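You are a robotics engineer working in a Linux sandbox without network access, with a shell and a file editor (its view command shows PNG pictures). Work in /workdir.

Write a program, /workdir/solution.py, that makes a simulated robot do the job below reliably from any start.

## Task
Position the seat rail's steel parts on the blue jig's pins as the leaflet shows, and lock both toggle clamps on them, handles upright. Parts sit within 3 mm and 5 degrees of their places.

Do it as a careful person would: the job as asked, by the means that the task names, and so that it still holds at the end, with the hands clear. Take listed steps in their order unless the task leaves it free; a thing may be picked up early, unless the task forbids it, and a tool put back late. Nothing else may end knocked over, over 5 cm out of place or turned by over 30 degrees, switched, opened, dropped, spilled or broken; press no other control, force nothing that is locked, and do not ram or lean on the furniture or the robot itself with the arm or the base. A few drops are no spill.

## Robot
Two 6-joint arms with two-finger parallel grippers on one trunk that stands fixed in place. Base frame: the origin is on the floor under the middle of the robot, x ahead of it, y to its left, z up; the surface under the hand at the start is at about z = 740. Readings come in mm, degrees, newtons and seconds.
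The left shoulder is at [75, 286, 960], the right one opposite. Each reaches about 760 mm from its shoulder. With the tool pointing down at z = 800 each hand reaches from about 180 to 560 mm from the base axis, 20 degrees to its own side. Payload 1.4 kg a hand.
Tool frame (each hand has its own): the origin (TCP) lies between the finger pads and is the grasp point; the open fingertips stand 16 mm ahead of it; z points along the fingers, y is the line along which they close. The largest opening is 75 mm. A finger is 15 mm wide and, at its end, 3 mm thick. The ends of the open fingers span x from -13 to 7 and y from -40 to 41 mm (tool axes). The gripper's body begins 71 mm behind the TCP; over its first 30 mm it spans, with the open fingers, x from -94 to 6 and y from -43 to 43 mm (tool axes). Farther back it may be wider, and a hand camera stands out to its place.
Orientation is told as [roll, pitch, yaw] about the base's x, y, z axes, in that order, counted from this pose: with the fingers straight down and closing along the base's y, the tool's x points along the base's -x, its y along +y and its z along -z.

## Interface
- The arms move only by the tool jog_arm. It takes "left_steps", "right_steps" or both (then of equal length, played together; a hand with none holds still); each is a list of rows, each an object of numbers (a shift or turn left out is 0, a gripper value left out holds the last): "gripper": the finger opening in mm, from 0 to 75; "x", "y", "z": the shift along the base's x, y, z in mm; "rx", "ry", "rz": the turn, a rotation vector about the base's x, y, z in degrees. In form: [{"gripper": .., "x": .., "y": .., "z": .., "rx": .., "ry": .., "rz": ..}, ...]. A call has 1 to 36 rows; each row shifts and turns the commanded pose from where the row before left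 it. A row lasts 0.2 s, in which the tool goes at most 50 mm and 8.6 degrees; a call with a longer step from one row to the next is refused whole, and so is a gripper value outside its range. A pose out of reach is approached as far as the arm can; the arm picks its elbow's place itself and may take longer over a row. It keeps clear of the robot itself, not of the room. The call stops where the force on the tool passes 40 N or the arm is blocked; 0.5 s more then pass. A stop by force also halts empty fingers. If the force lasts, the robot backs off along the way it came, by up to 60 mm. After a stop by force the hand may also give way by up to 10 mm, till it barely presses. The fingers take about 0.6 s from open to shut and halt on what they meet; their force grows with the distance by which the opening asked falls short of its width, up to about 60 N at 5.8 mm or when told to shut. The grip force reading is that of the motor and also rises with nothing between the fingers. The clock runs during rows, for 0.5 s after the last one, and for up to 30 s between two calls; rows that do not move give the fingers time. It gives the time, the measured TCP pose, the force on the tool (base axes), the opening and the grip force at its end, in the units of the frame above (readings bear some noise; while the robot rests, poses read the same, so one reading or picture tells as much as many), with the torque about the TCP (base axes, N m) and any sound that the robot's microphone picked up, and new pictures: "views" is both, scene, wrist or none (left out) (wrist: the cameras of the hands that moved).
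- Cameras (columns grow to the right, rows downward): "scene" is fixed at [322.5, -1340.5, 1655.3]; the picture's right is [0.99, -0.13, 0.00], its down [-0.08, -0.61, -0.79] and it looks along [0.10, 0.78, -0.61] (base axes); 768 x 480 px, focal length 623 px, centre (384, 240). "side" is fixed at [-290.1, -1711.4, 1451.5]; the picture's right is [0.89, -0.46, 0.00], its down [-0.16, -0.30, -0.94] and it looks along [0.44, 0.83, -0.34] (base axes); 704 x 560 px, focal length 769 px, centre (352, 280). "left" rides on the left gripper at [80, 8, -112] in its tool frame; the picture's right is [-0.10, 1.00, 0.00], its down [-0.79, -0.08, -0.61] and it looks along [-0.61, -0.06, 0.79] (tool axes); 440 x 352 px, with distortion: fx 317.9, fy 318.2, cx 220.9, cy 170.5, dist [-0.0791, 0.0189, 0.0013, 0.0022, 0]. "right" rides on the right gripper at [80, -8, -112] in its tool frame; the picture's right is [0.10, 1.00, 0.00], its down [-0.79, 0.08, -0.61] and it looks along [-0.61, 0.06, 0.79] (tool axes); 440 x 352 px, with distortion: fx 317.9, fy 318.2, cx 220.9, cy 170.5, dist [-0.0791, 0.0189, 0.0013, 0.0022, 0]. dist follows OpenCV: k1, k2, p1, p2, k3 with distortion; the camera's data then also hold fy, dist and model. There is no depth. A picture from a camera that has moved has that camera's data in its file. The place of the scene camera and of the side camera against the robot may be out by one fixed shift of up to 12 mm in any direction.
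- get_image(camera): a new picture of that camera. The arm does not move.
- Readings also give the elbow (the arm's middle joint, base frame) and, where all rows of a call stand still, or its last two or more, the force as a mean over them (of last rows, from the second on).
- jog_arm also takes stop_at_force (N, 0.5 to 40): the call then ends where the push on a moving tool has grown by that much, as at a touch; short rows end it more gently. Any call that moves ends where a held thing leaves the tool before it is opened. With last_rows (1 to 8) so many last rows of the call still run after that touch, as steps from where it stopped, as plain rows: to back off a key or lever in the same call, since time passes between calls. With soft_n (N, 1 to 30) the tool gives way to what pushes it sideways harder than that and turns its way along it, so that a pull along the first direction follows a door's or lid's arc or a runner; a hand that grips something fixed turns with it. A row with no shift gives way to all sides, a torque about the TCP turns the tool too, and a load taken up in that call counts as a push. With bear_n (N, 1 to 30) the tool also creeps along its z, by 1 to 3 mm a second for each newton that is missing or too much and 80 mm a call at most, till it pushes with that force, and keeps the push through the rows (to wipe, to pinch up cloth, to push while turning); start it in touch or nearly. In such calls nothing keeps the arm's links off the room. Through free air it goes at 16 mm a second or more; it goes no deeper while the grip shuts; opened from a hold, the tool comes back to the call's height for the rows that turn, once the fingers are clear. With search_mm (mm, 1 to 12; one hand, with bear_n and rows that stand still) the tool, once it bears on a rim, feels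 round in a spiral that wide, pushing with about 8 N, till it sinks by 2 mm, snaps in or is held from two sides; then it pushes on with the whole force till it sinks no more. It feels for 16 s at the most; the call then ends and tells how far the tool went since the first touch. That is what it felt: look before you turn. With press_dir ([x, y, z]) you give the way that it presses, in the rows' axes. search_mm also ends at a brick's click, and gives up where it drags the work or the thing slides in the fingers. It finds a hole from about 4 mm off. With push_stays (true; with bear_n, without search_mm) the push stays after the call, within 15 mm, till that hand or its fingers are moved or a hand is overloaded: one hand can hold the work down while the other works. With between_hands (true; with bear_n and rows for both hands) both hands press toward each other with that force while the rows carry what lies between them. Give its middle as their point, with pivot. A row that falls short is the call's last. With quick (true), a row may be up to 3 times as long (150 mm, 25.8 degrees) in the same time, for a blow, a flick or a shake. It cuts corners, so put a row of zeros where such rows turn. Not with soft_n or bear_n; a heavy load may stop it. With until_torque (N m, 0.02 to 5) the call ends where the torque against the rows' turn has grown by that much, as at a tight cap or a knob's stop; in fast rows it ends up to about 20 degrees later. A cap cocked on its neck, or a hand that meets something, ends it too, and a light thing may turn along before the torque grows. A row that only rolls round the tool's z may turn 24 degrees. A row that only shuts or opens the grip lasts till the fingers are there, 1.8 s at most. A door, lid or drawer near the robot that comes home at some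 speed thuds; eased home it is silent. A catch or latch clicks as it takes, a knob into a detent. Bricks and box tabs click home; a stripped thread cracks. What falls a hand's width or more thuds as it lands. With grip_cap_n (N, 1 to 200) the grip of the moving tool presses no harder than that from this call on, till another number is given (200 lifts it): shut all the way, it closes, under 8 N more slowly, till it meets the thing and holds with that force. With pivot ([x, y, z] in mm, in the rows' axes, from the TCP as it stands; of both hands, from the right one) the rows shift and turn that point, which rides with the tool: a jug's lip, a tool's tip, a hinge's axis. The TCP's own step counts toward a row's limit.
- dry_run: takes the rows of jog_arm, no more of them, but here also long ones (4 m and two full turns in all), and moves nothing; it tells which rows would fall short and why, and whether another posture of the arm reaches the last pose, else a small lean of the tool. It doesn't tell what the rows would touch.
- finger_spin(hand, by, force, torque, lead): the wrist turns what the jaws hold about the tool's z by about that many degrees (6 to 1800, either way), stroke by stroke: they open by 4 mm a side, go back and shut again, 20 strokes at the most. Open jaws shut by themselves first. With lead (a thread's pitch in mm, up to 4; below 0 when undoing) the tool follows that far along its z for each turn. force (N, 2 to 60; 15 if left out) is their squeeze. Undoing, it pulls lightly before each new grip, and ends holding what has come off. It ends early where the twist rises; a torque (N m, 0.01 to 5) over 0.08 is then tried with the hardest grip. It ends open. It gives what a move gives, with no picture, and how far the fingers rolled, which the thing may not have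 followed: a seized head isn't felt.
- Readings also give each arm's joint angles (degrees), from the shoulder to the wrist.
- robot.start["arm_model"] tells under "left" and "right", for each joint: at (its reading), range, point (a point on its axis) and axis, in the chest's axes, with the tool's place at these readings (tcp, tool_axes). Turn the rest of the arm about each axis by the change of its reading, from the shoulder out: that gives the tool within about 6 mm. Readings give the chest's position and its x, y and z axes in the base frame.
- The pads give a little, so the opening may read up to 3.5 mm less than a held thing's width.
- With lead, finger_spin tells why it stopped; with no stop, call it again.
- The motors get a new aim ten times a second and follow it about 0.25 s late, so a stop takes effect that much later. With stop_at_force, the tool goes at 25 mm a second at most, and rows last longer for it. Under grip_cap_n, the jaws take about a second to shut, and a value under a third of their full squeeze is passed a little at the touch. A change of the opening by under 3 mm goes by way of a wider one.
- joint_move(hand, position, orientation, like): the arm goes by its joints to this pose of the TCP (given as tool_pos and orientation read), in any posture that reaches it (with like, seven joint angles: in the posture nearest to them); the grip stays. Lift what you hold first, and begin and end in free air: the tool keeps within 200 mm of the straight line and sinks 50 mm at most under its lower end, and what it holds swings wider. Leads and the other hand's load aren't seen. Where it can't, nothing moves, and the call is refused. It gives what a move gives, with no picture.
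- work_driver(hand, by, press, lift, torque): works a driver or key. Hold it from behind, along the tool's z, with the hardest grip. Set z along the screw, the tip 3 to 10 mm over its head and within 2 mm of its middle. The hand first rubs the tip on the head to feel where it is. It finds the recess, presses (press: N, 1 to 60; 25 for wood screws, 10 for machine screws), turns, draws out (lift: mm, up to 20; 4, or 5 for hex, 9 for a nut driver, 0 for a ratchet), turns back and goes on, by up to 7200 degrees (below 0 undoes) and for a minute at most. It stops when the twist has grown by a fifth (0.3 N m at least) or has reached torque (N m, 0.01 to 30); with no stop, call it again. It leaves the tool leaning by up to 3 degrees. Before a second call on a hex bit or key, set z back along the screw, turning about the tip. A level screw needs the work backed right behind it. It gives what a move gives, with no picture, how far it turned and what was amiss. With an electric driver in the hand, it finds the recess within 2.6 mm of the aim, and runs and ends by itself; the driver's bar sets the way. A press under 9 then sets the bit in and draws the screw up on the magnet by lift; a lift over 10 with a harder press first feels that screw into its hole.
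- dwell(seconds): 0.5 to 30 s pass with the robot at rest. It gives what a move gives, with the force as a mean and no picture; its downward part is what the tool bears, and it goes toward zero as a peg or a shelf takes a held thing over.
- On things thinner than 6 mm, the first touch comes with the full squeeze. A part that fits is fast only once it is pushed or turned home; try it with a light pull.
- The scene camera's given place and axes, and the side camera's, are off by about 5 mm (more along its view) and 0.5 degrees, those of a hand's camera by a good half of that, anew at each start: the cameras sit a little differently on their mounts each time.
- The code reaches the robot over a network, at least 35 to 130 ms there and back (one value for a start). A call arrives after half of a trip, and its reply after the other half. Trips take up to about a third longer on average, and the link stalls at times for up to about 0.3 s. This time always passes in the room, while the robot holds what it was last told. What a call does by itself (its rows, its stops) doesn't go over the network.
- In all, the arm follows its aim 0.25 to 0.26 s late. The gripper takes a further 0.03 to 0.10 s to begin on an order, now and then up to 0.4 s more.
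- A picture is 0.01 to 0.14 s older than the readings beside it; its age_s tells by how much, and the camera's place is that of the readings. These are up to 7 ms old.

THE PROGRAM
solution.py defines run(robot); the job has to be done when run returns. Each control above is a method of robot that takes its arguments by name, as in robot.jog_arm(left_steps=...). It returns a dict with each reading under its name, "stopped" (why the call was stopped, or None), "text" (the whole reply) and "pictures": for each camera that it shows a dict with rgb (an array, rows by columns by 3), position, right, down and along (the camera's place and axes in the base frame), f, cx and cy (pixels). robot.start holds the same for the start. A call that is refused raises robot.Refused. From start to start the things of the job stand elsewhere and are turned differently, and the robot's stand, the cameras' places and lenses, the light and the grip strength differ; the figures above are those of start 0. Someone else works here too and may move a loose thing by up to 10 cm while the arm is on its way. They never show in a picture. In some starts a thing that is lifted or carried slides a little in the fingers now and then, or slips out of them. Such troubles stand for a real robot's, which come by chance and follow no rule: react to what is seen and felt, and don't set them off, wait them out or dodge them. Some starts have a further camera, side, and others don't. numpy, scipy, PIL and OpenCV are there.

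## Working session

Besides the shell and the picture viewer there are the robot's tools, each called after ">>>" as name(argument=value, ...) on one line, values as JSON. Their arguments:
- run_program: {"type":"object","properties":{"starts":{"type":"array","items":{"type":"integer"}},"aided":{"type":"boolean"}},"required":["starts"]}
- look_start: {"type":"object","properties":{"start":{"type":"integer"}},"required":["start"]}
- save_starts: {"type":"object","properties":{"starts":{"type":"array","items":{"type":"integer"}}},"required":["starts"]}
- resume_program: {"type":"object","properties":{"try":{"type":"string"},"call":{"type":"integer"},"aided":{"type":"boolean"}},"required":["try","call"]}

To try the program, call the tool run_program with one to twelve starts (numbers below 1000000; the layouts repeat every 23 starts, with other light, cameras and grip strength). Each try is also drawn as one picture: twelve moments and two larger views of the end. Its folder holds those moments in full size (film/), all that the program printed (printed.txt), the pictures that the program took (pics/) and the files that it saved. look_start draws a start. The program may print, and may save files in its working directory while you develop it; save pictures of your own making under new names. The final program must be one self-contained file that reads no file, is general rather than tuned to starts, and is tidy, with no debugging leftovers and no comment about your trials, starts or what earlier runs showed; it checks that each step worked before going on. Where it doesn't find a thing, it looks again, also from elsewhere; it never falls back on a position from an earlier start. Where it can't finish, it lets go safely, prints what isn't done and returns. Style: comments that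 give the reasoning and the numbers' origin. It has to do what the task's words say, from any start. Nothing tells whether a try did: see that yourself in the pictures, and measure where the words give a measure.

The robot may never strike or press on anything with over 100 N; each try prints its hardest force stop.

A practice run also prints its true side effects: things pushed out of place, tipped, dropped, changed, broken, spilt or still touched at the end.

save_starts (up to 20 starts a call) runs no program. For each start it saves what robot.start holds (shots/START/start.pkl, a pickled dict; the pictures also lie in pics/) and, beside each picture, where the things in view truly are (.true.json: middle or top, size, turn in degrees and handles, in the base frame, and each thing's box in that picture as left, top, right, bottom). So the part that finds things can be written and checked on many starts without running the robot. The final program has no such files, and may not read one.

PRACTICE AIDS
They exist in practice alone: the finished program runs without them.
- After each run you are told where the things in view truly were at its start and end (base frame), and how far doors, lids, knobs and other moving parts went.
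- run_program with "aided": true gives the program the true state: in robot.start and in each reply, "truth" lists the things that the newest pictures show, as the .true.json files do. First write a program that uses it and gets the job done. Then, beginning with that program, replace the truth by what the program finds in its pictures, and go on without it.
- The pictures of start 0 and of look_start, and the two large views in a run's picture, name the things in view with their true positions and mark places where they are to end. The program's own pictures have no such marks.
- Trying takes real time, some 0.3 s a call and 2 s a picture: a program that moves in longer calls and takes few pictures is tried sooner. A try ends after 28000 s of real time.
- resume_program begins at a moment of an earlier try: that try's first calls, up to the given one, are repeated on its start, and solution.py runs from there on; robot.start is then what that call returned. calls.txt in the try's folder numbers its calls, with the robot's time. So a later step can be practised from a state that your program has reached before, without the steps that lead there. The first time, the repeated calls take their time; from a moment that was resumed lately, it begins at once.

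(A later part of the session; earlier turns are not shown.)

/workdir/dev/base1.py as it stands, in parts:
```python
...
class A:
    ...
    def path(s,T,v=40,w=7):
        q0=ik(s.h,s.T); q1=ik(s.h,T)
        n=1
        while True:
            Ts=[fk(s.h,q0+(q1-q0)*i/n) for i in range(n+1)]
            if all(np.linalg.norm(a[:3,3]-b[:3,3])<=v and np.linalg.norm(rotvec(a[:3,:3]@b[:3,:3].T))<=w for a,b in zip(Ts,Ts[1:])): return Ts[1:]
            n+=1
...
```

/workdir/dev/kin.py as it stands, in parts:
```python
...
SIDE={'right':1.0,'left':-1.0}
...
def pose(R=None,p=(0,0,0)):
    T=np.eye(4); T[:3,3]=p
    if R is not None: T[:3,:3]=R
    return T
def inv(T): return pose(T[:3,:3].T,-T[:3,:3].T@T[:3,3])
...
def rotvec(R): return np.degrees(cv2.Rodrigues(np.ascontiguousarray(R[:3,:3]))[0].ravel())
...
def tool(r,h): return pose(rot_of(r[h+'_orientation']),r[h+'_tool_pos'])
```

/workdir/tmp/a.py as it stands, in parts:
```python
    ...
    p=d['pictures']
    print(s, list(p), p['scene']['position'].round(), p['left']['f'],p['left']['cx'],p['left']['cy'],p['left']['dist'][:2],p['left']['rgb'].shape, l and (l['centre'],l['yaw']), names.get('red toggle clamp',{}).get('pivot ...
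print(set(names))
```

>>> run_program(starts=[3])

```text
start 3: the program ran to its end; ended at 178 s after 69 calls; force stops 1, the hardest at 46 N; side effects: none; picture: runs/007_start3/film.png
truly, at the start (base frame, mm): deep rail channel middle [313.0, 16.0, 753.0], turned -91.0 degrees; shallow closing panel middle [319.0, -491.0, 748.0], turned -91.0 degrees; dark bulkhead middle [376.0, -215.0, 751.0], turned -139.0 degrees; weld nut middle [285.0, -310.0, 745.0], turned -166.0 degrees; seat bracket middle [596.0, 82.0, 759.0], turned 61.0 degrees; dark bulkhead middle [266.0, -196.0, 751.0], turned 35.0 degrees; weld nut middle [400.0, 31.0, 745.0], turned -17.0 degrees; seat bracket middle [460.0, -486.0, 759.0], turned -63.0 degrees; belt bracket middle [355.0, -324.0, 757.0], turned -69.0 degrees; yellow toggle clamp arm middle [482.0, -359.0, 891.0], turned to 88.0 degrees (shut -3.0, open 91.0); red toggle clamp arm middle [482.0, -41.0, 891.0], turned to 88.0 degrees (shut -3.0, open 91.0); red toggle clamp middle [482.0, 23.0, 851.0], turned to 88.0 degrees (shut 0.0, open 88.0); yellow toggle clamp middle [482.0, -423.0, 851.0], turned to 88.0 degrees (shut 0.0, open 88.0); leaflet middle [717.0, -317.0, 873.0], turned -93.0 degrees
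truly, at the end (base frame, mm): deep rail channel middle [313.0, 16.0, 753.0], turned -91.0 degrees; shallow closing panel middle [319.0, -491.0, 748.0], turned -91.0 degrees; dark bulkhead middle [376.0, -215.0, 751.0], turned -139.0 degrees; weld nut middle [285.0, -310.0, 745.0], turned -166.0 degrees; seat bracket middle [596.0, 82.0, 759.0], turned 61.0 degrees; dark bulkhead middle [266.0, -196.0, 751.0], turned 35.0 degrees; weld nut middle [400.0, 31.0, 745.0], turned -17.0 degrees; seat bracket middle [460.0, -486.0, 759.0], turned -63.0 degrees; belt bracket middle [355.0, -324.0, 757.0], turned -69.0 degrees; red toggle clamp arm middle [482.0, -41.0, 891.0], turned to 87.1 degrees (shut -3.0, open 91.0); yellow toggle clamp middle [482.0, -418.0, 871.0], turned to 67.1 degrees (shut 0.0, open 88.0); yellow toggle clamp arm middle [482.0, -336.0, 880.0], turned to 53.2 degrees (shut -3.0, open 91.0); red toggle clamp middle [482.0, 23.0, 851.0], turned to 87.4 degrees (shut 0.0, open 88.0); leaflet middle [717.0, -317.0, 873.0], turned -93.0 degrees
truly, parts that move: yellow toggle clamp arm turns from -3 (shut) to 91 (open) degrees: 88 at the start, 53.2 to 88 on the way, 53.2 at the end; red toggle clamp arm turns from -3 (shut) to 91 (open) degrees: 88 at the start, 87.1 to 88 on the way, 87.1 at the end; red toggle clamp turns from 0 (shut) to 88 (open) degrees: 88 at the start, 87.4 to 88 on the way, 87.4 at the end; yellow toggle clamp turns from 0 (shut) to 88 (open) degrees: 88 at the start, 67.1 to 88 on the way, 67.1 at the end
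unreachable [480, -200, 970] [0, -5, 0] [12.55 46.8  40.26 88.06 91.08 12.5 ]
unreachable [520, -200, 920] [0, -5, 0] [11.55 62.77 21.91 90.42 91.   11.51]
unreachable [482, -260, 970] [0, 0, -60] [ 0.24 42.36 48.75 88.89 90.   60.24]
!! stopped in row 5 (right hand): the arm was blocked (hand on something outside); the commanded pose is now the measured one []
unreachable [460, -170, 970] [0, 0, 80] [ 23.04  41.98  49.41  88.61  90.   -56.96]
!! stopped in row 10 (left hand): the force on the tool passed its limit at 46 N (the readings are from after the stop); the commanded pose is now the measured one []
unreachable [480, -40, 980] [0, -20, -30] None
unreachable [470, -100, 960] [0, -30, -50] None
!! None ['left hand out of reach, approached as far as the arm can: row 6 (row 6: joint 4 at its end (1 is at the shoulder); short by 4.0 mm and 5.0 degrees)']
```

```bash
cd /workdir; cat > dev/mont.py <<'E'
import cv2,numpy as np
def mont(ims,fn='/workdir/tmp/m.jpg',cols=4,labels=None,flip=True,q=90):
    out=[]
    for i,im in enumerate(ims):
        im=(im[::-1,::-1] if flip else im)[:,:,::-1].copy()
        cv2.putText(im,str(i if labels is None else labels[i]),(5,20),0,.6,(0,255,255),2); out.append(im)
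    h=max(i.shape[0] for i in out); w=max(i.shape[1] for i in out)
    out=[cv2.copyMakeBorder(i,0,h-i.shape[0],0,w-i.shape[1],0) for i in out]
    while len(out)%cols: out.append(np.zeros_like(out[0]))
    cv2.imwrite(fn,np.vstack([np.hstack(out[i:i+cols]) for i in range(0,len(out),cols)]),[1,q])
E
python3 - <<'E'
import pickle,cv2,numpy as np,sys
sys.path.insert(0,'dev')
from mont import mont
log=pickle.load(open('/workdir/runs/007_start3/log.pkl','rb'))
print([(i,r['tag']) for i,r in enumerate(log)])
idx=[0,2,4,10]+list(range(34,42))+[42,48,49,50]
mont([log[i]['pictures'][log[i]['hand']]['rgb'] for i in idx],labels=idx)
E
```

```text
[(0, 'grip'), (1, 'grip'), (2, 'grip'), (3, 'grip'), (4, 'grip'), (5, 'grip'), (6, 'grip'), (7, 'grip'), (8, 'grip'), (9, 'grip'), (10, 'grip'), (11, 'grip'), (12, 'jig'), (13, 'jig'), (14, 'jig'), (15, 'jig'), (16, 'jig'), (17, 'jig'), (18, 'jig'), (19, 'jig'), (20, 'jig'), (21, 'jig'), (22, 'jig'), (23, 'jig'), (24, 'jig'), (25, 'jig'), (26, 'jig'), (27, 'jig'), (28, 'jig'), (29, 'jig'), (30, 'bulk'), (31, 'bulk'), (32, 'bulk'), (33, 'bulk'), (34, 'belt'), (35, 'belt'), (36, 'belt'), (37, 'belt'), (38, 'nut'), (39, 'nut'), (40, 'nut'), (41, 'panel'), (42, 'panel'), (43, 'panel'), (44, 'panel'), (45, 'seat'), (46, 'seat'), (47, 'seat'), (48, 'chan'), (49, 'chan'), (50, 'chan'), (51, 'chan'), (52, 'chan'), (53, 'seat'), (54, 'seat'), (55, 'seat'), (56, 'jig'), (57, 'jig')]
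```

View /workdir/tmp/m.jpg

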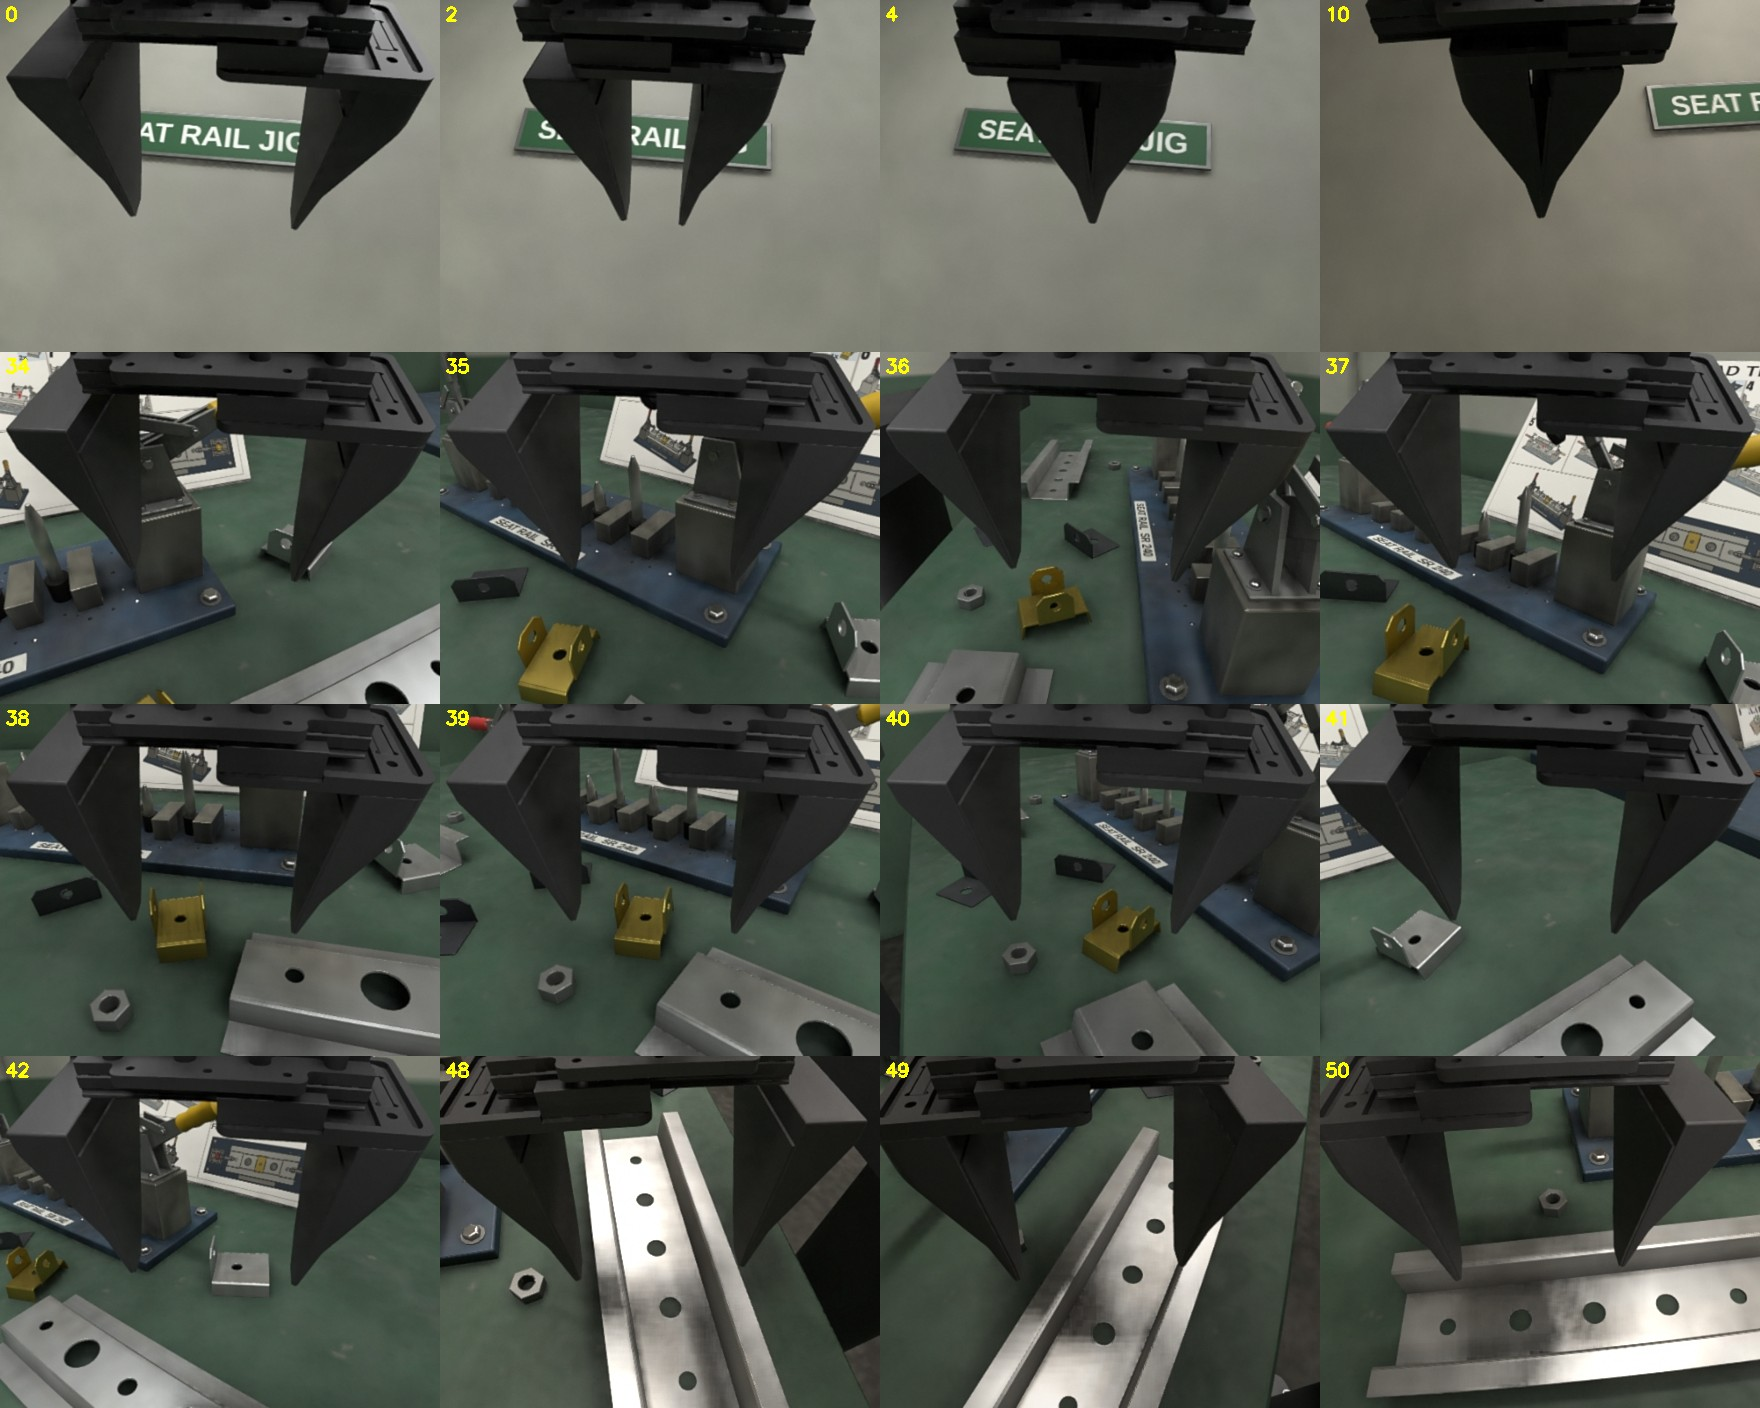

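```bash
cd /workdir; python3 - <<'E'
import pickle,cv2,numpy as np,sys
sys.path.insert(0,'dev')
from mont import mont
log=pickle.load(open('/workdir/runs/007_start3/log.pkl','rb'))
l5=pickle.load(open('/workdir/runs/005_start3/log.pkl','rb'))
def c(r,x,y,w=110,h=100,k=4,g=0.7):
    im=list(r['pictures'].values())[0]['rgb'][::-1,::-1]; y=min(max(0,y-h//2),352-h); x=min(max(0,x-w//2),440-w)
    return (255*(cv2.resize(im[y:y+h,x:x+w],None,fx=k,fy=k,interpolation=cv2.INTER_CUBIC)/255.)**g).astype(np.uint8)
ims=[c(log[35],118,305),c(log[36],172,245),c(log[37],100,300),c(log[38],180,220),c(log[35],410,300),c(log[41],95,240),c(log[42],240,215),c(l5[7],390,315),c(log[38],110,305),c(log[38],65,195),c(l5[23],140,285),c(l5[6],185,325)]
mont(ims,flip=False)
mont([log[i]['pictures'][log[i]['hand']]['rgb'] for i in range(12,28)],'/workdir/tmp/m2.jpg',labels=range(12,28))
E
```

```text
(no output)
```

View /workdir/tmp/m.jpg

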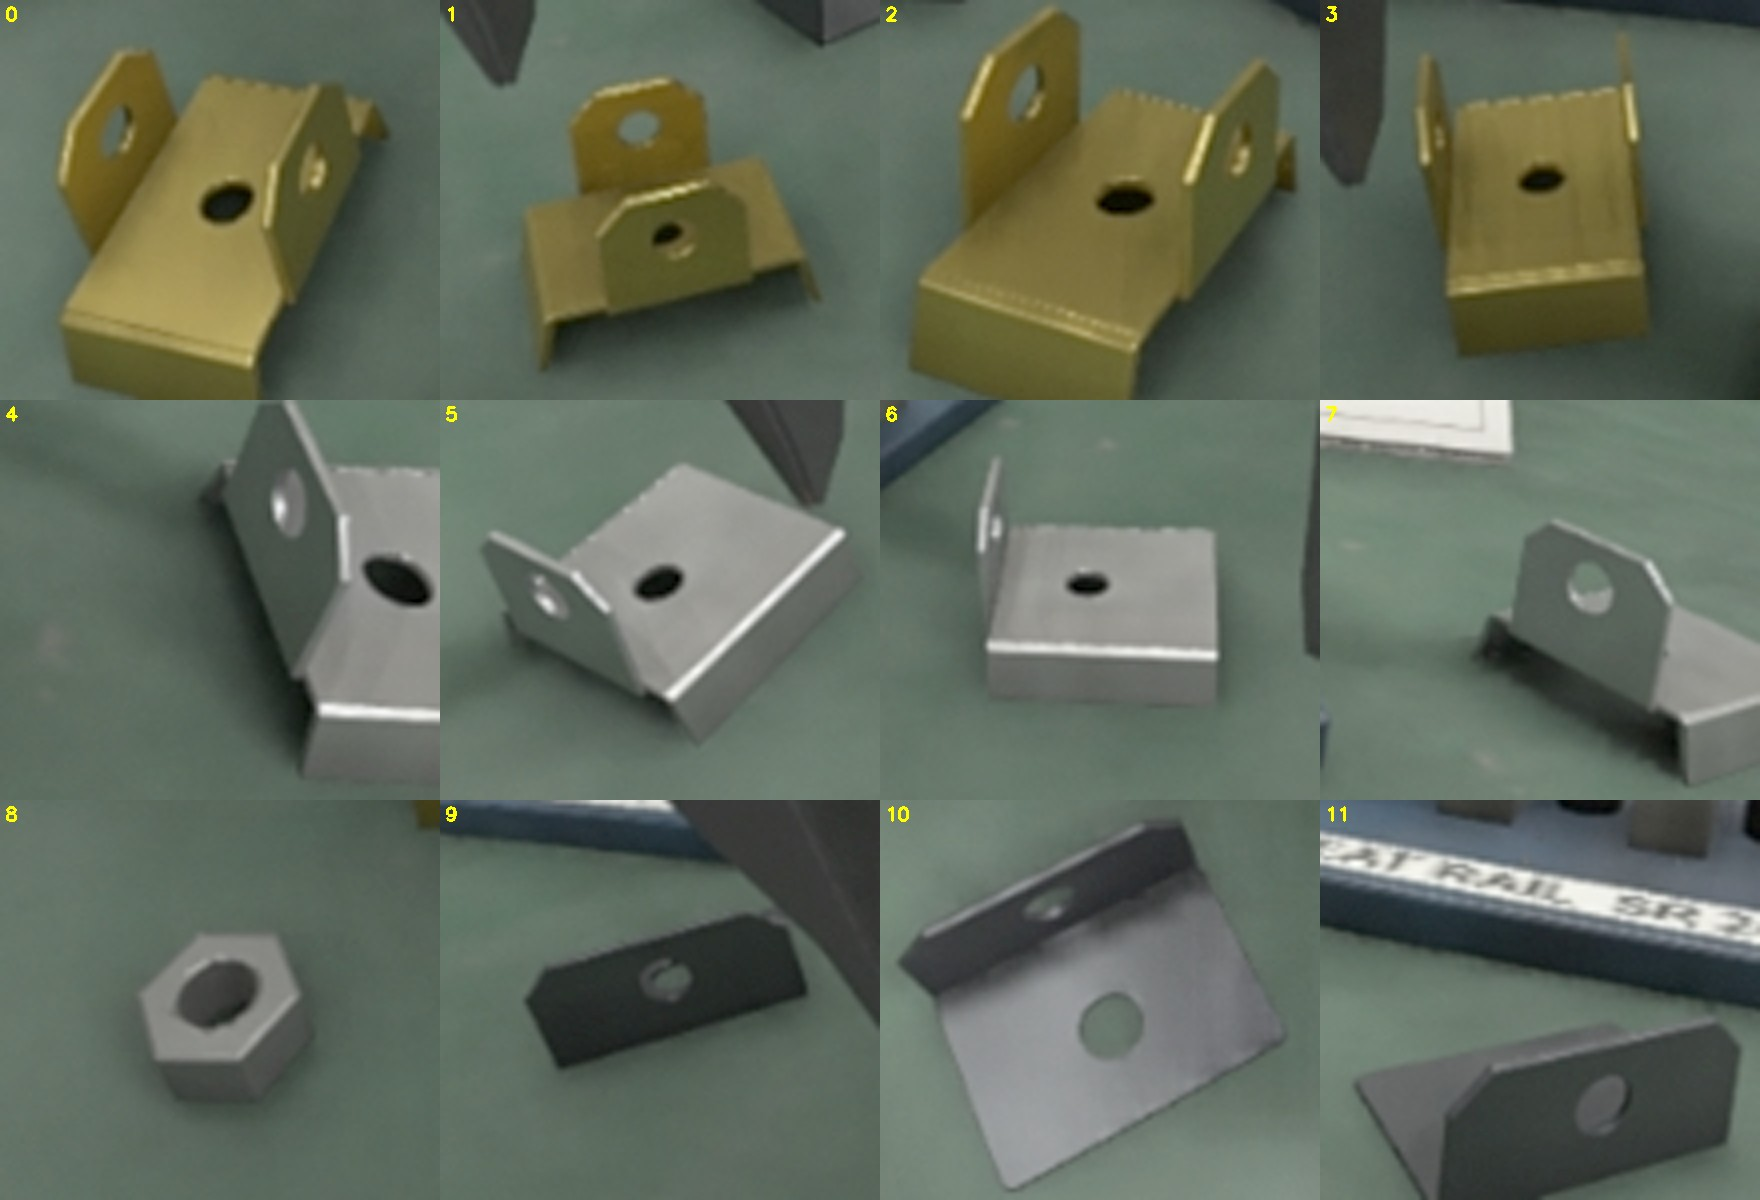

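View /workdir/tmp/m2.jpg

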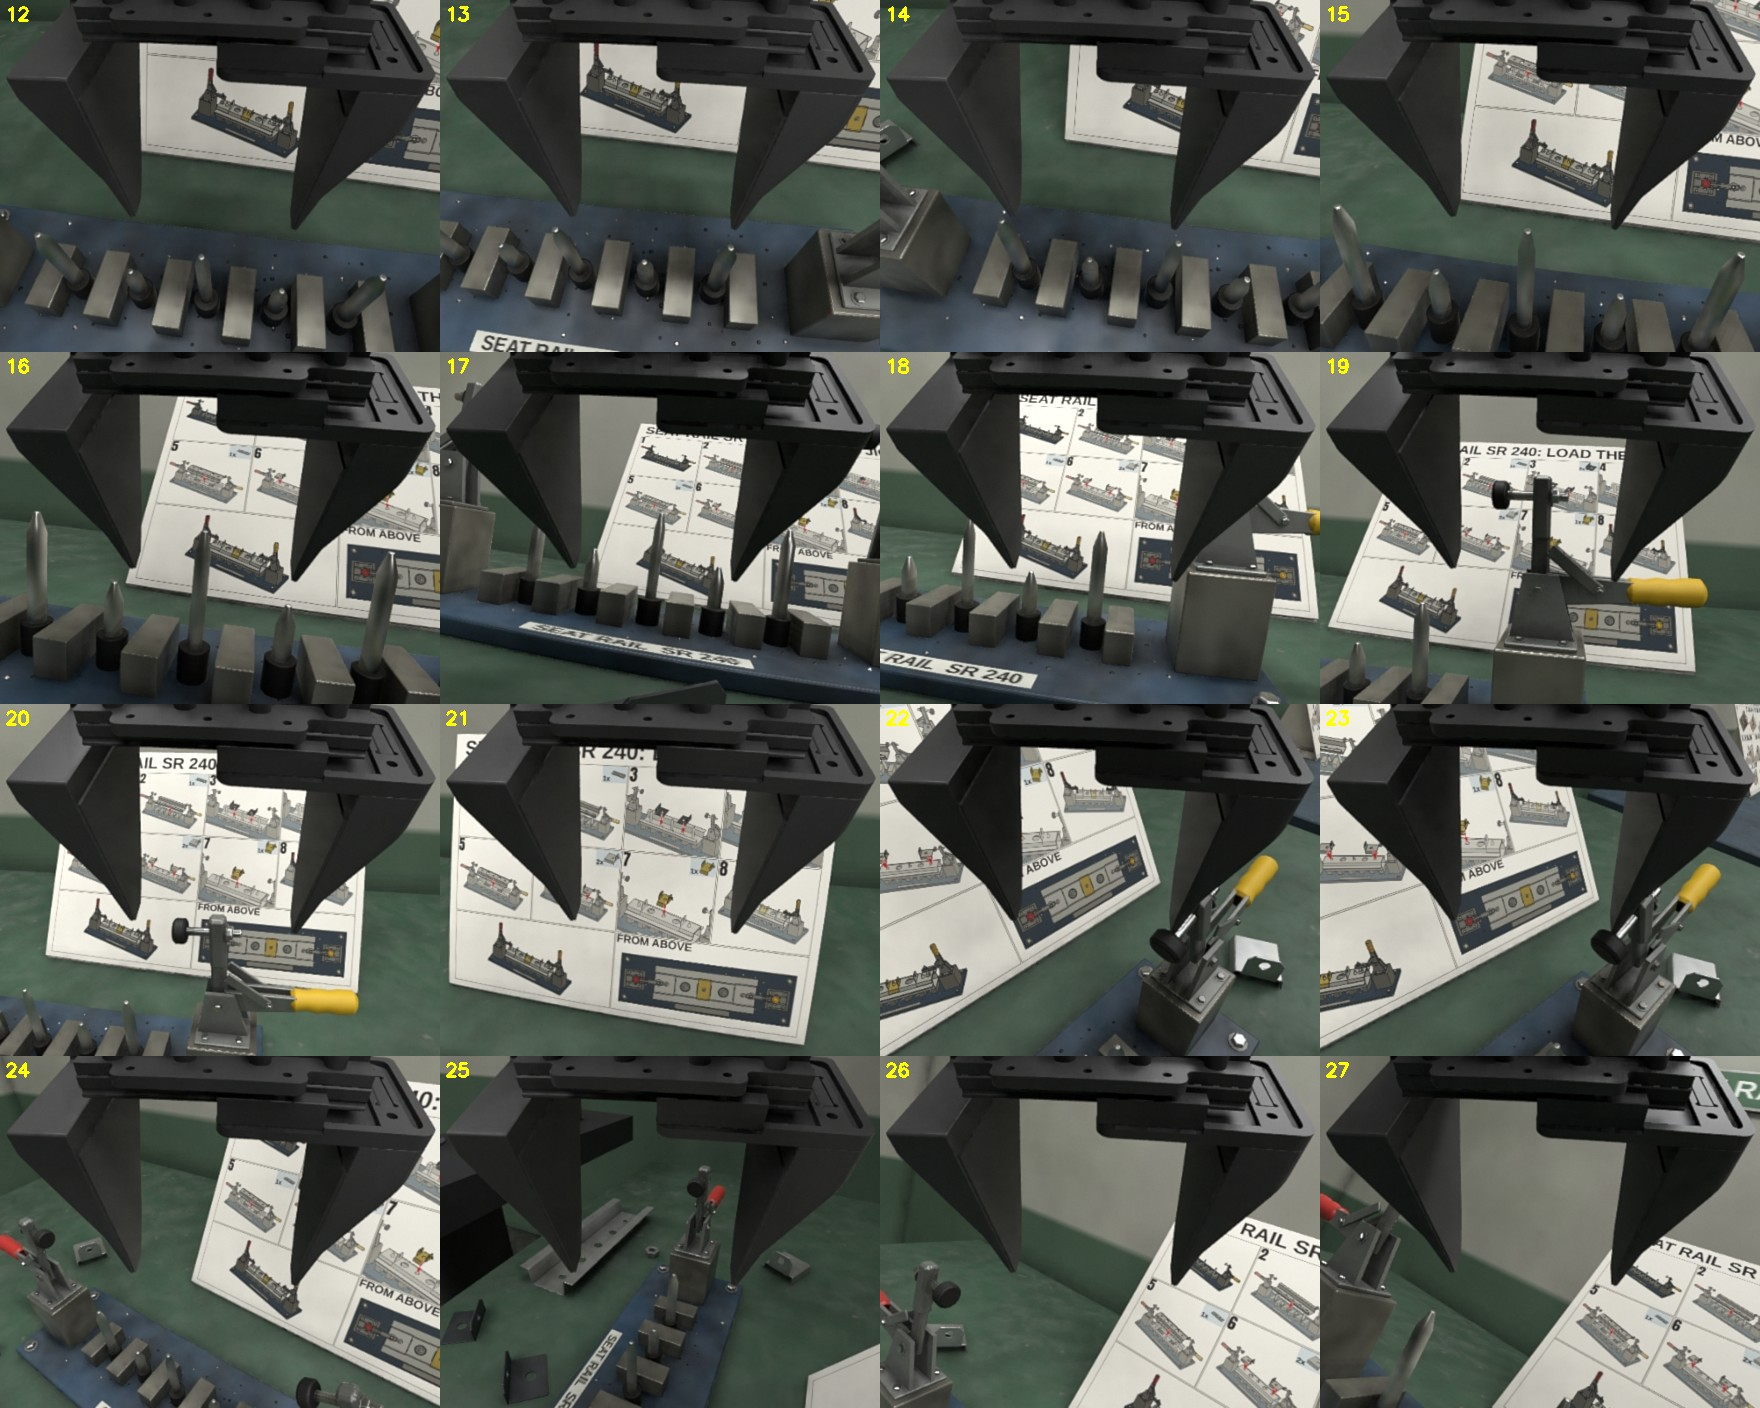

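```bash
cd /workdir; python3 - <<'E'
import pickle,cv2,numpy as np,sys
sys.path.insert(0,'dev')
from mont import mont
out=[]
for h in ('left','right'):
    ims=np.array([pickle.load(open(f'shots/{s}/start.pkl','rb'))['pictures'][h]['rgb'] for s in range(40)]).astype(float)
    e=np.zeros((352,440))
    for im in ims:
        e+=cv2.Canny(cv2.GaussianBlur((255*(im/255)**.6).astype(np.uint8),(3,3),0),25,60)>0
    out.append(cv2.resize(np.dstack([np.clip(e*22,0,255)]*3).astype(np.uint8),None,fx=2,fy=2))
log=pickle.load(open('/workdir/runs/007_start3/log.pkl','rb'))
for i in (0,2):
    im=log[i]['pictures']['right']['rgb']; im=cv2.resize((255*(im/255)**.5).astype(np.uint8),None,fx=2,fy=2,interpolation=cv2.INTER_CUBIC); out.append(im)
mont(out,cols=2,flip=False)
print([log[i][log[i]['hand']+'_finger_gap'] for i in range(12)])
E
```

```text
[75.2, 50.2, 25.0, 10.0, 0.1, 74.7, 75.3, 50.0, 24.9, 9.8, 0.0, 74.9]
```

View /workdir/tmp/m.jpg

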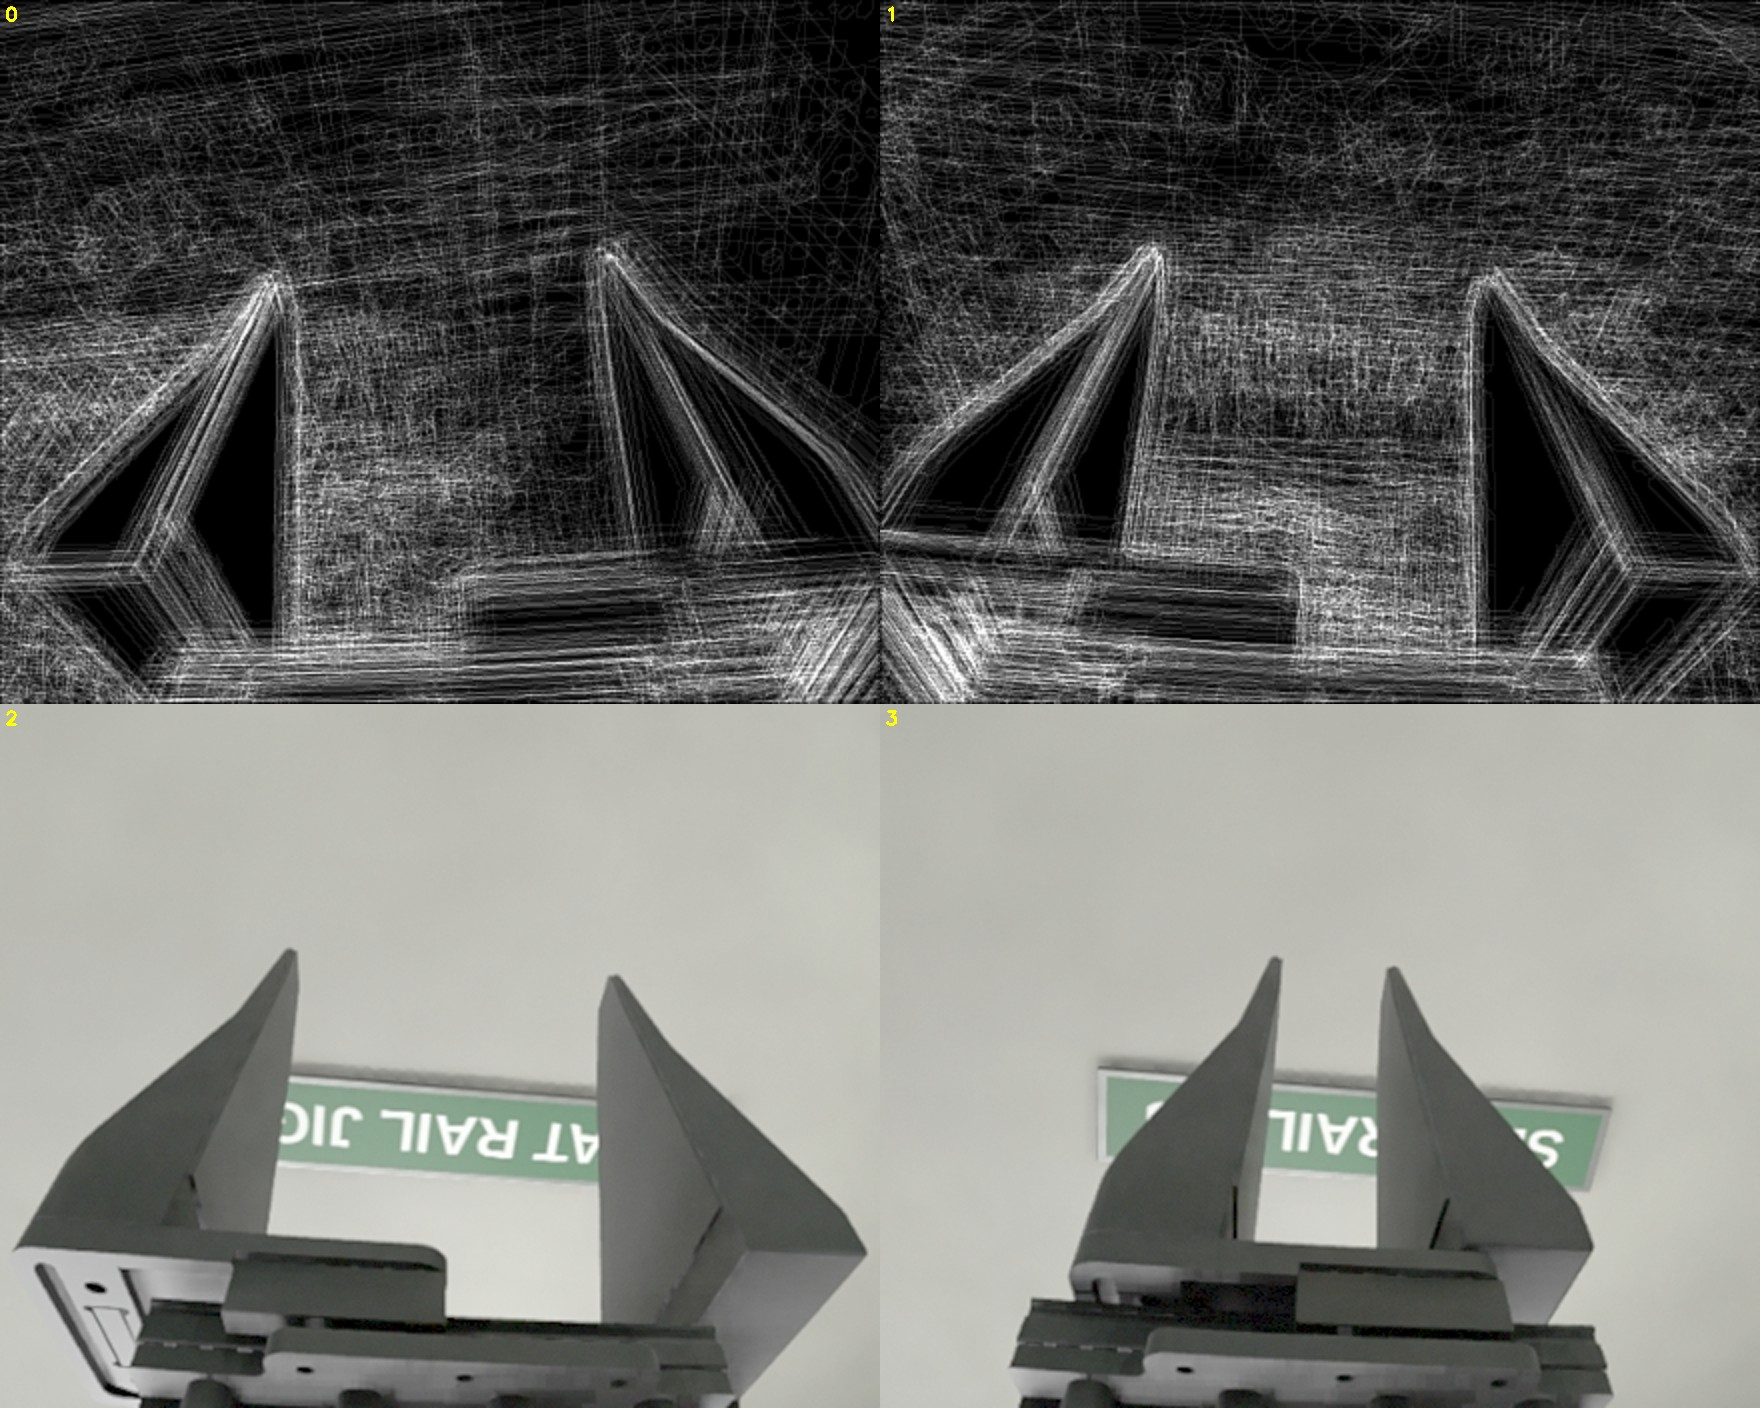

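```bash
cd /workdir; cat > dev/vis.py <<'E'
from scipy.spatial import ConvexHull
def carry(T,X): return X@T[:3,:3].T+T[:3,3]
def twist(v): return pose(cv2.Rodrigues(np.radians(np.array(v[3:6],float)))[0],v[:3])
def box(x0,x1,y0,y1,z0,z1): return np.array([[x,y,z] for x in (x0,x1) for y in (y0,y1) for z in (z0,z1)],float)
def lathe(x,y,profile,n=12):
    a=(np.arange(n)+.5)*2*np.pi/n
    return np.vstack([np.c_[x+r*np.cos(a),y+r*np.sin(a),np.full(n,z)] for r,z in profile])
def ring(c,r,axis=2,n=16):
    a=np.arange(n+1)*2*np.pi/n
    return np.roll(np.c_[r*np.cos(a),r*np.sin(a),0*a],axis+1,1)+c, np.eye(3)[axis]
def lug(x0,x1,half,z0,z1,cut):
    return np.array([[x,s*y,z] for x in (x0,x1) for s in (-1,1) for y,z in ((half,z0),(half,z1-cut),(half-cut,z1))],float)
class Shape:
    def __init__(self,solids,curves=(),step=3.0):
        self.solids=solids; planes=[]; edges=[]; first=0
        for V in solids:
            hull=ConvexHull(V); E=hull.equations
            planes.append(E[np.unique(E.round(4),axis=0,return_index=True)[1]])
            for f,(tri,near) in enumerate(zip(hull.simplices,hull.neighbors)):
                for k,g in enumerate(near):
                    bend=E[f,:3]@E[g,:3]
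                    if g>f and bend<0.999: edges.append((first+tri[k-1],first+tri[k-2],E[f,:3],E[g,:3],0 if bend>0.8 else 1))
            first+=len(V)
        for V,n in curves:
            edges+=[(first+i,first+i+1,n,n,2) for i in range(len(V)-1)]; first+=len(V)
        self.planes=np.vstack(planes); self.starts=np.cumsum([0]+[len(p) for p in planes[:-1]])
        V=np.vstack(list(solids)+[c for c,_ in curves])
        i,j,n1,n2,kind=map(np.array,zip(*edges))
        count=np.ceil(np.linalg.norm(V[i]-V[j],axis=1)/step).astype(int)
        k=np.repeat(np.arange(len(i)),count); frac=np.concatenate([(np.arange(c)+.5)/c for c in count])
        D=(V[j]-V[i])[k]; X=V[i][k]+frac[:,None]*D; length=np.linalg.norm(D,axis=1); D/=length[:,None]
        u=n1[k]; v=np.cross(D,u)
        filled=sum(self.distance(X+0.2*(math.cos(a)*u+math.sin(a)*v))<0 for a in (np.arange(8)+.5)*np.pi/4)
        keep=(kind[k]!=1)|((filled!=4)&(filled<7))
        self.X,self.D,self.n1,self.n2,self.kind,self.span=(a[keep] for a in (X,D,n1[k],n2[k],kind[k],length/count[k]))
        self.hollow=filled[keep]>4
        self.corners=np.vstack(solids)
        self.ij=(i[k][keep],j[k][keep],frac[keep])
    def distance(self,X):
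        return np.maximum.reduceat(X@self.planes[:,:3].T+self.planes[:,3],self.starts,axis=1).min(1)
    def hides(self,eye,X,slack=0.6):
        ray=(X-eye); length=np.linalg.norm(ray,axis=1,keepdims=True)
        rate=((ray/length)@self.planes[:,:3].T).astype(np.float32); rate[np.abs(rate)<1e-7]=1e-7
        t=-(self.planes[:,:3]@eye+self.planes[:,3]+0.05).astype(np.float32)/rate
        enter=np.maximum.reduceat(np.where(rate<0,t,0),self.starts,axis=1)
        leave=np.minimum.reduceat(np.where(rate>0,t,1e6),self.starts,axis=1)
        return ((enter<leave)&(enter<length-slack)).any(1)
class View:
    def __init__(self,pic):
        self.rgb=pic['rgb']; self.f=np.array([pic['f'],pic.get('fy',pic['f'])]); self.c=np.array([pic['cx'],pic['cy']])
        self.dist=np.array(pic.get('dist',np.zeros(5)),float)
        U,_,Vt=np.linalg.svd(np.c_[pic['right'],pic['down'],pic['along']])
        self.given=pose(U@Vt,pic['position']); self.size=np.array(self.rgb.shape[1::-1])
        r,g,b=cv2.split(np.log(cv2.GaussianBlur(self.rgb.astype(np.float32),(0,0),0.6)+18))
        self.feat=cv2.merge([(r+g+b)/3,2.0*(g-(r+b)/2),1.2*(r-b)])
        self.mask=np.zeros(self.rgb.shape[:2],np.uint8)
    def project(self,X):
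        x=X[:,:2]/np.maximum(X[:,2:],5.0); r2=np.minimum((x*x).sum(1,keepdims=True),2.0); k1,k2,p1,p2,_=self.dist
        p=np.array([p2,p1]); d=x*(1+k1*r2+k2*r2*r2+2*(x@p)[:,None])+p*r2
        return d*self.f+self.c
    def rays(self,uv):
        K=np.array([[self.f[0],0,self.c[0]],[0,self.f[1],self.c[1]],[0,0,1]])
        x=cv2.undistortPoints(np.array(uv,float).reshape(-1,1,2),K,self.dist).reshape(-1,2)
        return np.c_[x,np.ones(len(x))]
    def free(self,uv,border=3):
        ok=((uv>=border)&(uv<=self.size-1-border)).all(1); p=np.rint(uv[ok]).astype(int)
        ok[ok]=self.mask[p[:,1],p[:,0]]==0
        return ok
    def visible(self,shape,T,others=()):
        """indices of edge samples; T: shape in camera; others: (shape, pose in camera)"""
        eye=inv(T)[:3,3]; to_eye=eye-shape.X; to_eye/=np.linalg.norm(to_eye,axis=1,keepdims=True)
        a,b=(to_eye*shape.n1).sum(1),(to_eye*shape.n2).sum(1)
        P=carry(T,shape.X)
        ok=np.where(shape.kind==0,a*b<0,np.maximum(a,b)>0.03)&(P[:,2]>20)&self.free(self.project(P))
        k=np.flatnonzero(ok)
        for other,S in [(shape,T)]+list(others):
            if len(k): B=inv(S); k=k[~other.hides(B[:3,3],carry(B,P[k]))]
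        return k,(a*b<0)[k]
    def normals(self,P,D):
        uv=self.project(P); t=self.project(P+0.1*D)-uv; scale=np.linalg.norm(t,axis=1)+1e-9; t/=scale[:,None]
        return uv,np.c_[-t[:,1],t[:,0]],scale*10
    def profiles(self,uv,n,reach,step=0.5):
        """edge strength along each normal"""
        s=np.arange(-reach-step,reach+1.5*step,step); t=np.c_[n[:,1],-n[:,0]]; line=0
        for side in (-1.2,0,1.2):
            at=((uv+side*t)[:,None]+s[:,None]*n[:,None]).astype(np.float32)
            line=line+cv2.remap(self.feat,at[...,0],at[...,1],cv2.INTER_CUBIC,borderMode=cv2.BORDER_REPLICATE)
        g=np.linalg.norm(line[:,2:]-line[:,:-2],axis=2)/(6*step)
        at=(uv[:,None]+s[1:-1,None]*n[:,None]).astype(np.float32)
        g[cv2.remap(self.mask,at[...,0],at[...,1],cv2.INTER_NEAREST,borderValue=1)>0]=0
        return s[1:-1],g
    def edges(self,uv,n,reach):
        s,g=self.profiles(uv,n,reach+0.5)
        lo,mid,hi=g[:,:-2],g[:,1:-1],g[:,2:]
        peak=(mid>=lo)&(mid>hi)&(lo>0)&(hi>0)
        score=np.where(peak,mid/(mid+0.06)*np.exp(-0.5*(s[1:-1]/(0.8*reach))**2),0)
        i=score.argmax(1); r=np.arange(len(i)); lo,mid,hi=lo[r,i],mid[r,i],hi[r,i]
        off=s[1:-1][i]+0.25*(lo-hi)/np.minimum(lo-2*mid+hi,-1e-6)
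        found=(score[r,i]>0)&(mid>0.012)
        return np.where(found,off,0),np.where(found,mid**2/(mid**2+0.04**2),0)
E
cat > dev/fitdev.py <<'E'
import sys,pickle; sys.path.insert(0,'/workdir/dev')
exec(open('/workdir/dev/kin.py').read()); exec(open('/workdir/dev/vis.py').read())
from mont import mont
np.set_printoptions(precision=2,suppress=True,linewidth=170)
def draw(view,items,k=2,gamma=0.7,crop=None):
    im=cv2.resize((255*(view.rgb/255.)**gamma).astype(np.uint8),None,fx=k,fy=k,interpolation=cv2.INTER_CUBIC); allp=[]
    for shape,T,others in items:
        idx,_=view.visible(shape,T,others); uv=(view.project(carry(T,shape.X[idx]))+.5)*k-.5; allp.append(uv)
        for u in uv: cv2.circle(im,tuple(np.rint(u*16).astype(int)),10,(255,0,0),-1,cv2.LINE_AA,4)
    if crop and len(allp[0]):
        c=(allp[0].min(0)+allp[0].max(0))/2; x=int(np.clip(c[0]-crop/2,0,im.shape[1]-crop)); y=int(np.clip(c[1]-crop/2,0,im.shape[0]-crop)); im=im[y:y+crop,x:x+crop]
    return im
def allV(sc): return np.vstack(list(sc[0])+[c for c,_ in sc[1]])
def bundle(build,par,free,obs,reaches,step=3.,psig=3.,verbose=True):
    """obs: list of dict(view,T,prior(T0, sig6) optional, kw)"""
    par=dict(par); p0=dict(par)
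    for reach in reaches:
        H=np.diag([1/psig**2]*len(free)); g=np.array([(p0[k]-par[k])/psig**2 for k in free]); loc=[]; cache={}; tot=[0,0]
        for o in obs:
            kw=o.get('kw',{}); key=str(kw)
            if key not in cache:
                sc=build(par,**kw); V=allV(sc); cache[key]=(Shape(*sc,step=step),[(allV(build({**par,k:par[k]+.01},**kw))-V)/.01 for k in free])
            sh,dV=cache[key]; v=o['view']; T=o['T']; k,sil=v.visible(sh,T,o.get('others',()))
            if o.get('only'): m=o['only'](sh,k); k=k[m]; sil=sil[m]
            if len(k)<5: loc.append(None); continue
            P=carry(T,sh.X[k]); uv,n,sc=v.normals(P,sh.D[k]@T[:3,:3].T); off,w=v.edges(uv,n,reach)
            w=w*np.minimum(sh.span[k]*sc/4,1)*np.where(sil|(sh.kind[k]==2),1,.4)/(1+(off/(0.3*reach))**2)**2/0.25
            G=np.c_[n*v.f,-(n*v.f*P[:,:2]).sum(1)/P[:,2]]/P[:,2:]; Go=G@T[:3,:3]
            A=np.c_[Go,np.radians(np.cross(sh.X[k],Go))]; i,j,f=(a[k] for a in sh.ij)
            B=np.array([((d[i]*(1-f[:,None])+d[j]*f[:,None])*Go).sum(1) for d in dV]).T.reshape(len(k),len(free))
            Haa=A.T@(A*w[:,None])+1e-3*np.eye(6); ga=A.T@(w*off)
            if 'prior' in o:
                T0,sig=o['prior']; E=inv(T)@T0; Haa+=np.diag(1/np.array(sig)**2); ga+=np.r_[E[:3,3],rotvec(E)]/np.array(sig)**2
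            Hab=A.T@(B*w[:,None]); Hi=np.linalg.inv(Haa)
            H=H+B.T@(B*w[:,None])-Hab.T@Hi@Hab; g=g+B.T@(w*off)-Hab.T@Hi@ga; loc.append((Hi,ga,Hab)); tot[0]+=(w*off**2).sum(); tot[1]+=w.sum(); o['q']=((np.abs(off)<.8)&(w>.2)).mean(); o['n']=len(k)
        d=np.linalg.solve(H,g) if len(free) else np.zeros(0)
        for k,x in zip(free,d): par[k]+=x
        for o,l in zip(obs,loc):
            if l: o['T']=o['T']@twist(l[0]@(l[1]-l[2]@d))
    if verbose:
        sd=np.sqrt(np.diag(np.linalg.inv(H))) if len(free) else []
        print('rms %.2f'%np.sqrt(tot[0]/tot[1]),', '.join('%s=%.2f(%.2f)'%(k,par[k],s) for k,s in zip(free,sd)))
    return par
def mount(h):
    s=SIDE[h]; U,_,Vt=np.linalg.svd(np.c_[[.1*s,1,0],[-.79,.08*s,-.61],[-.61,.06*s,.79]]); return pose(U@Vt,[80,-8*s,-112])
def load(fn):
    out=[]
    for r in pickle.load(open(fn,'rb')):
        for h in ('left','right'):
            if h in r['pictures']:
                v=View(r['pictures'][h]); v.hand=h; v.r=r; v.tool=tool(r,h); v.gap=r[h+'_finger_gap']; v.tag=r.get('tag'); out.append(v)
    return out
E
cat > tmp/g.py <<'E'
exec(open('/workdir/dev/fitdev.py').read())
vs=load('runs/007_start3/log.pkl')
for h in ('right','left'):
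    M=np.mean([inv(v.tool)@v.given for v in vs if v.hand==h],0); print(M.round(4).tolist())
# tracked corners between openings 75 and 25 (right hand)
a,b=vs[0],vs[2]; M=inv(a.tool)@a.given
for name,s,p,q in (('Atip',-1,(289,948),(1274-880,957)),('Aknee',-1,(243,1012),(1240-880,1022)),('Aknee2',-1,(82,1140),(1112-880,1165)),('Abase',-1,(18,1247),(1070-880,1270)),('Apad',-1,(298,990),(1280-880,1000)),('Btip',1,(615,975),(1392-880,966)),('Bknee',1,(668,1045),(1433-880,1037)),('Bknee2',1,(842,1210),(1578-880,1205)),('Bbase',1,(866,1250),(1593-880,1247)),('Bin',1,(747,1251),(1468-880,1247)),('Bpad',1,(600,1010),(1381-880,1000)),('Bnear',1,(720,1207),(1448-880,1198))):
    r1=M[:3,:3]@a.rays([((p[0]-.5)/2,(p[1]-704.5)/2)])[0]; r2=M[:3,:3]@b.rays([((q[0]-.5)/2,(q[1]-704.5)/2)])[0]
    t=np.linalg.lstsq(np.c_[r1,-r2],[0,s*25.1,0],rcond=None); print(name,M[:3,3]+t[0][0]*r1-[0,s*37.6,0],t[1])
E
python3 tmp/g.py
```

```text
[[0.0979, -0.7877, -0.6082, 79.3417], [0.9952, 0.0774, 0.06, -7.9474], [-0.0002, -0.6112, 0.7915, -112.1885], [0.0, 0.0, 0.0, 1.0]]
[[-0.0967, -0.7876, -0.6086, 79.927], [0.9953, -0.0764, -0.0593, 8.5283], [0.0002, -0.6114, 0.7913, -111.7933], [0.0, 0.0, 0.0, 1.0]]
Atip [ 2.43  0.41 21.59] [0.01]
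Aknee [-1.3  -5.33 -0.6 ] [0.04]
Aknee2 [  0.15 -21.63 -41.32] [4.43]
Abase [ -2.1  -23.26 -60.37] [1.4]
Apad [-7.78  2.61 19.28] [0.21]
Btip [ 4.01  3.48 19.22] [0.]
Bknee [ 1.81 10.48 -4.6 ] [0.08]
Bknee2 [  2.42  28.01 -47.61] [0.12]
Bbase [  3.1   27.45 -55.84] [0.21]
Bin [  0.86   8.96 -55.25] [0.22]
Bpad [-6.42  2.42 19.32] [0.16]
Bnear [  1.71   6.91 -47.64] [0.01]
```

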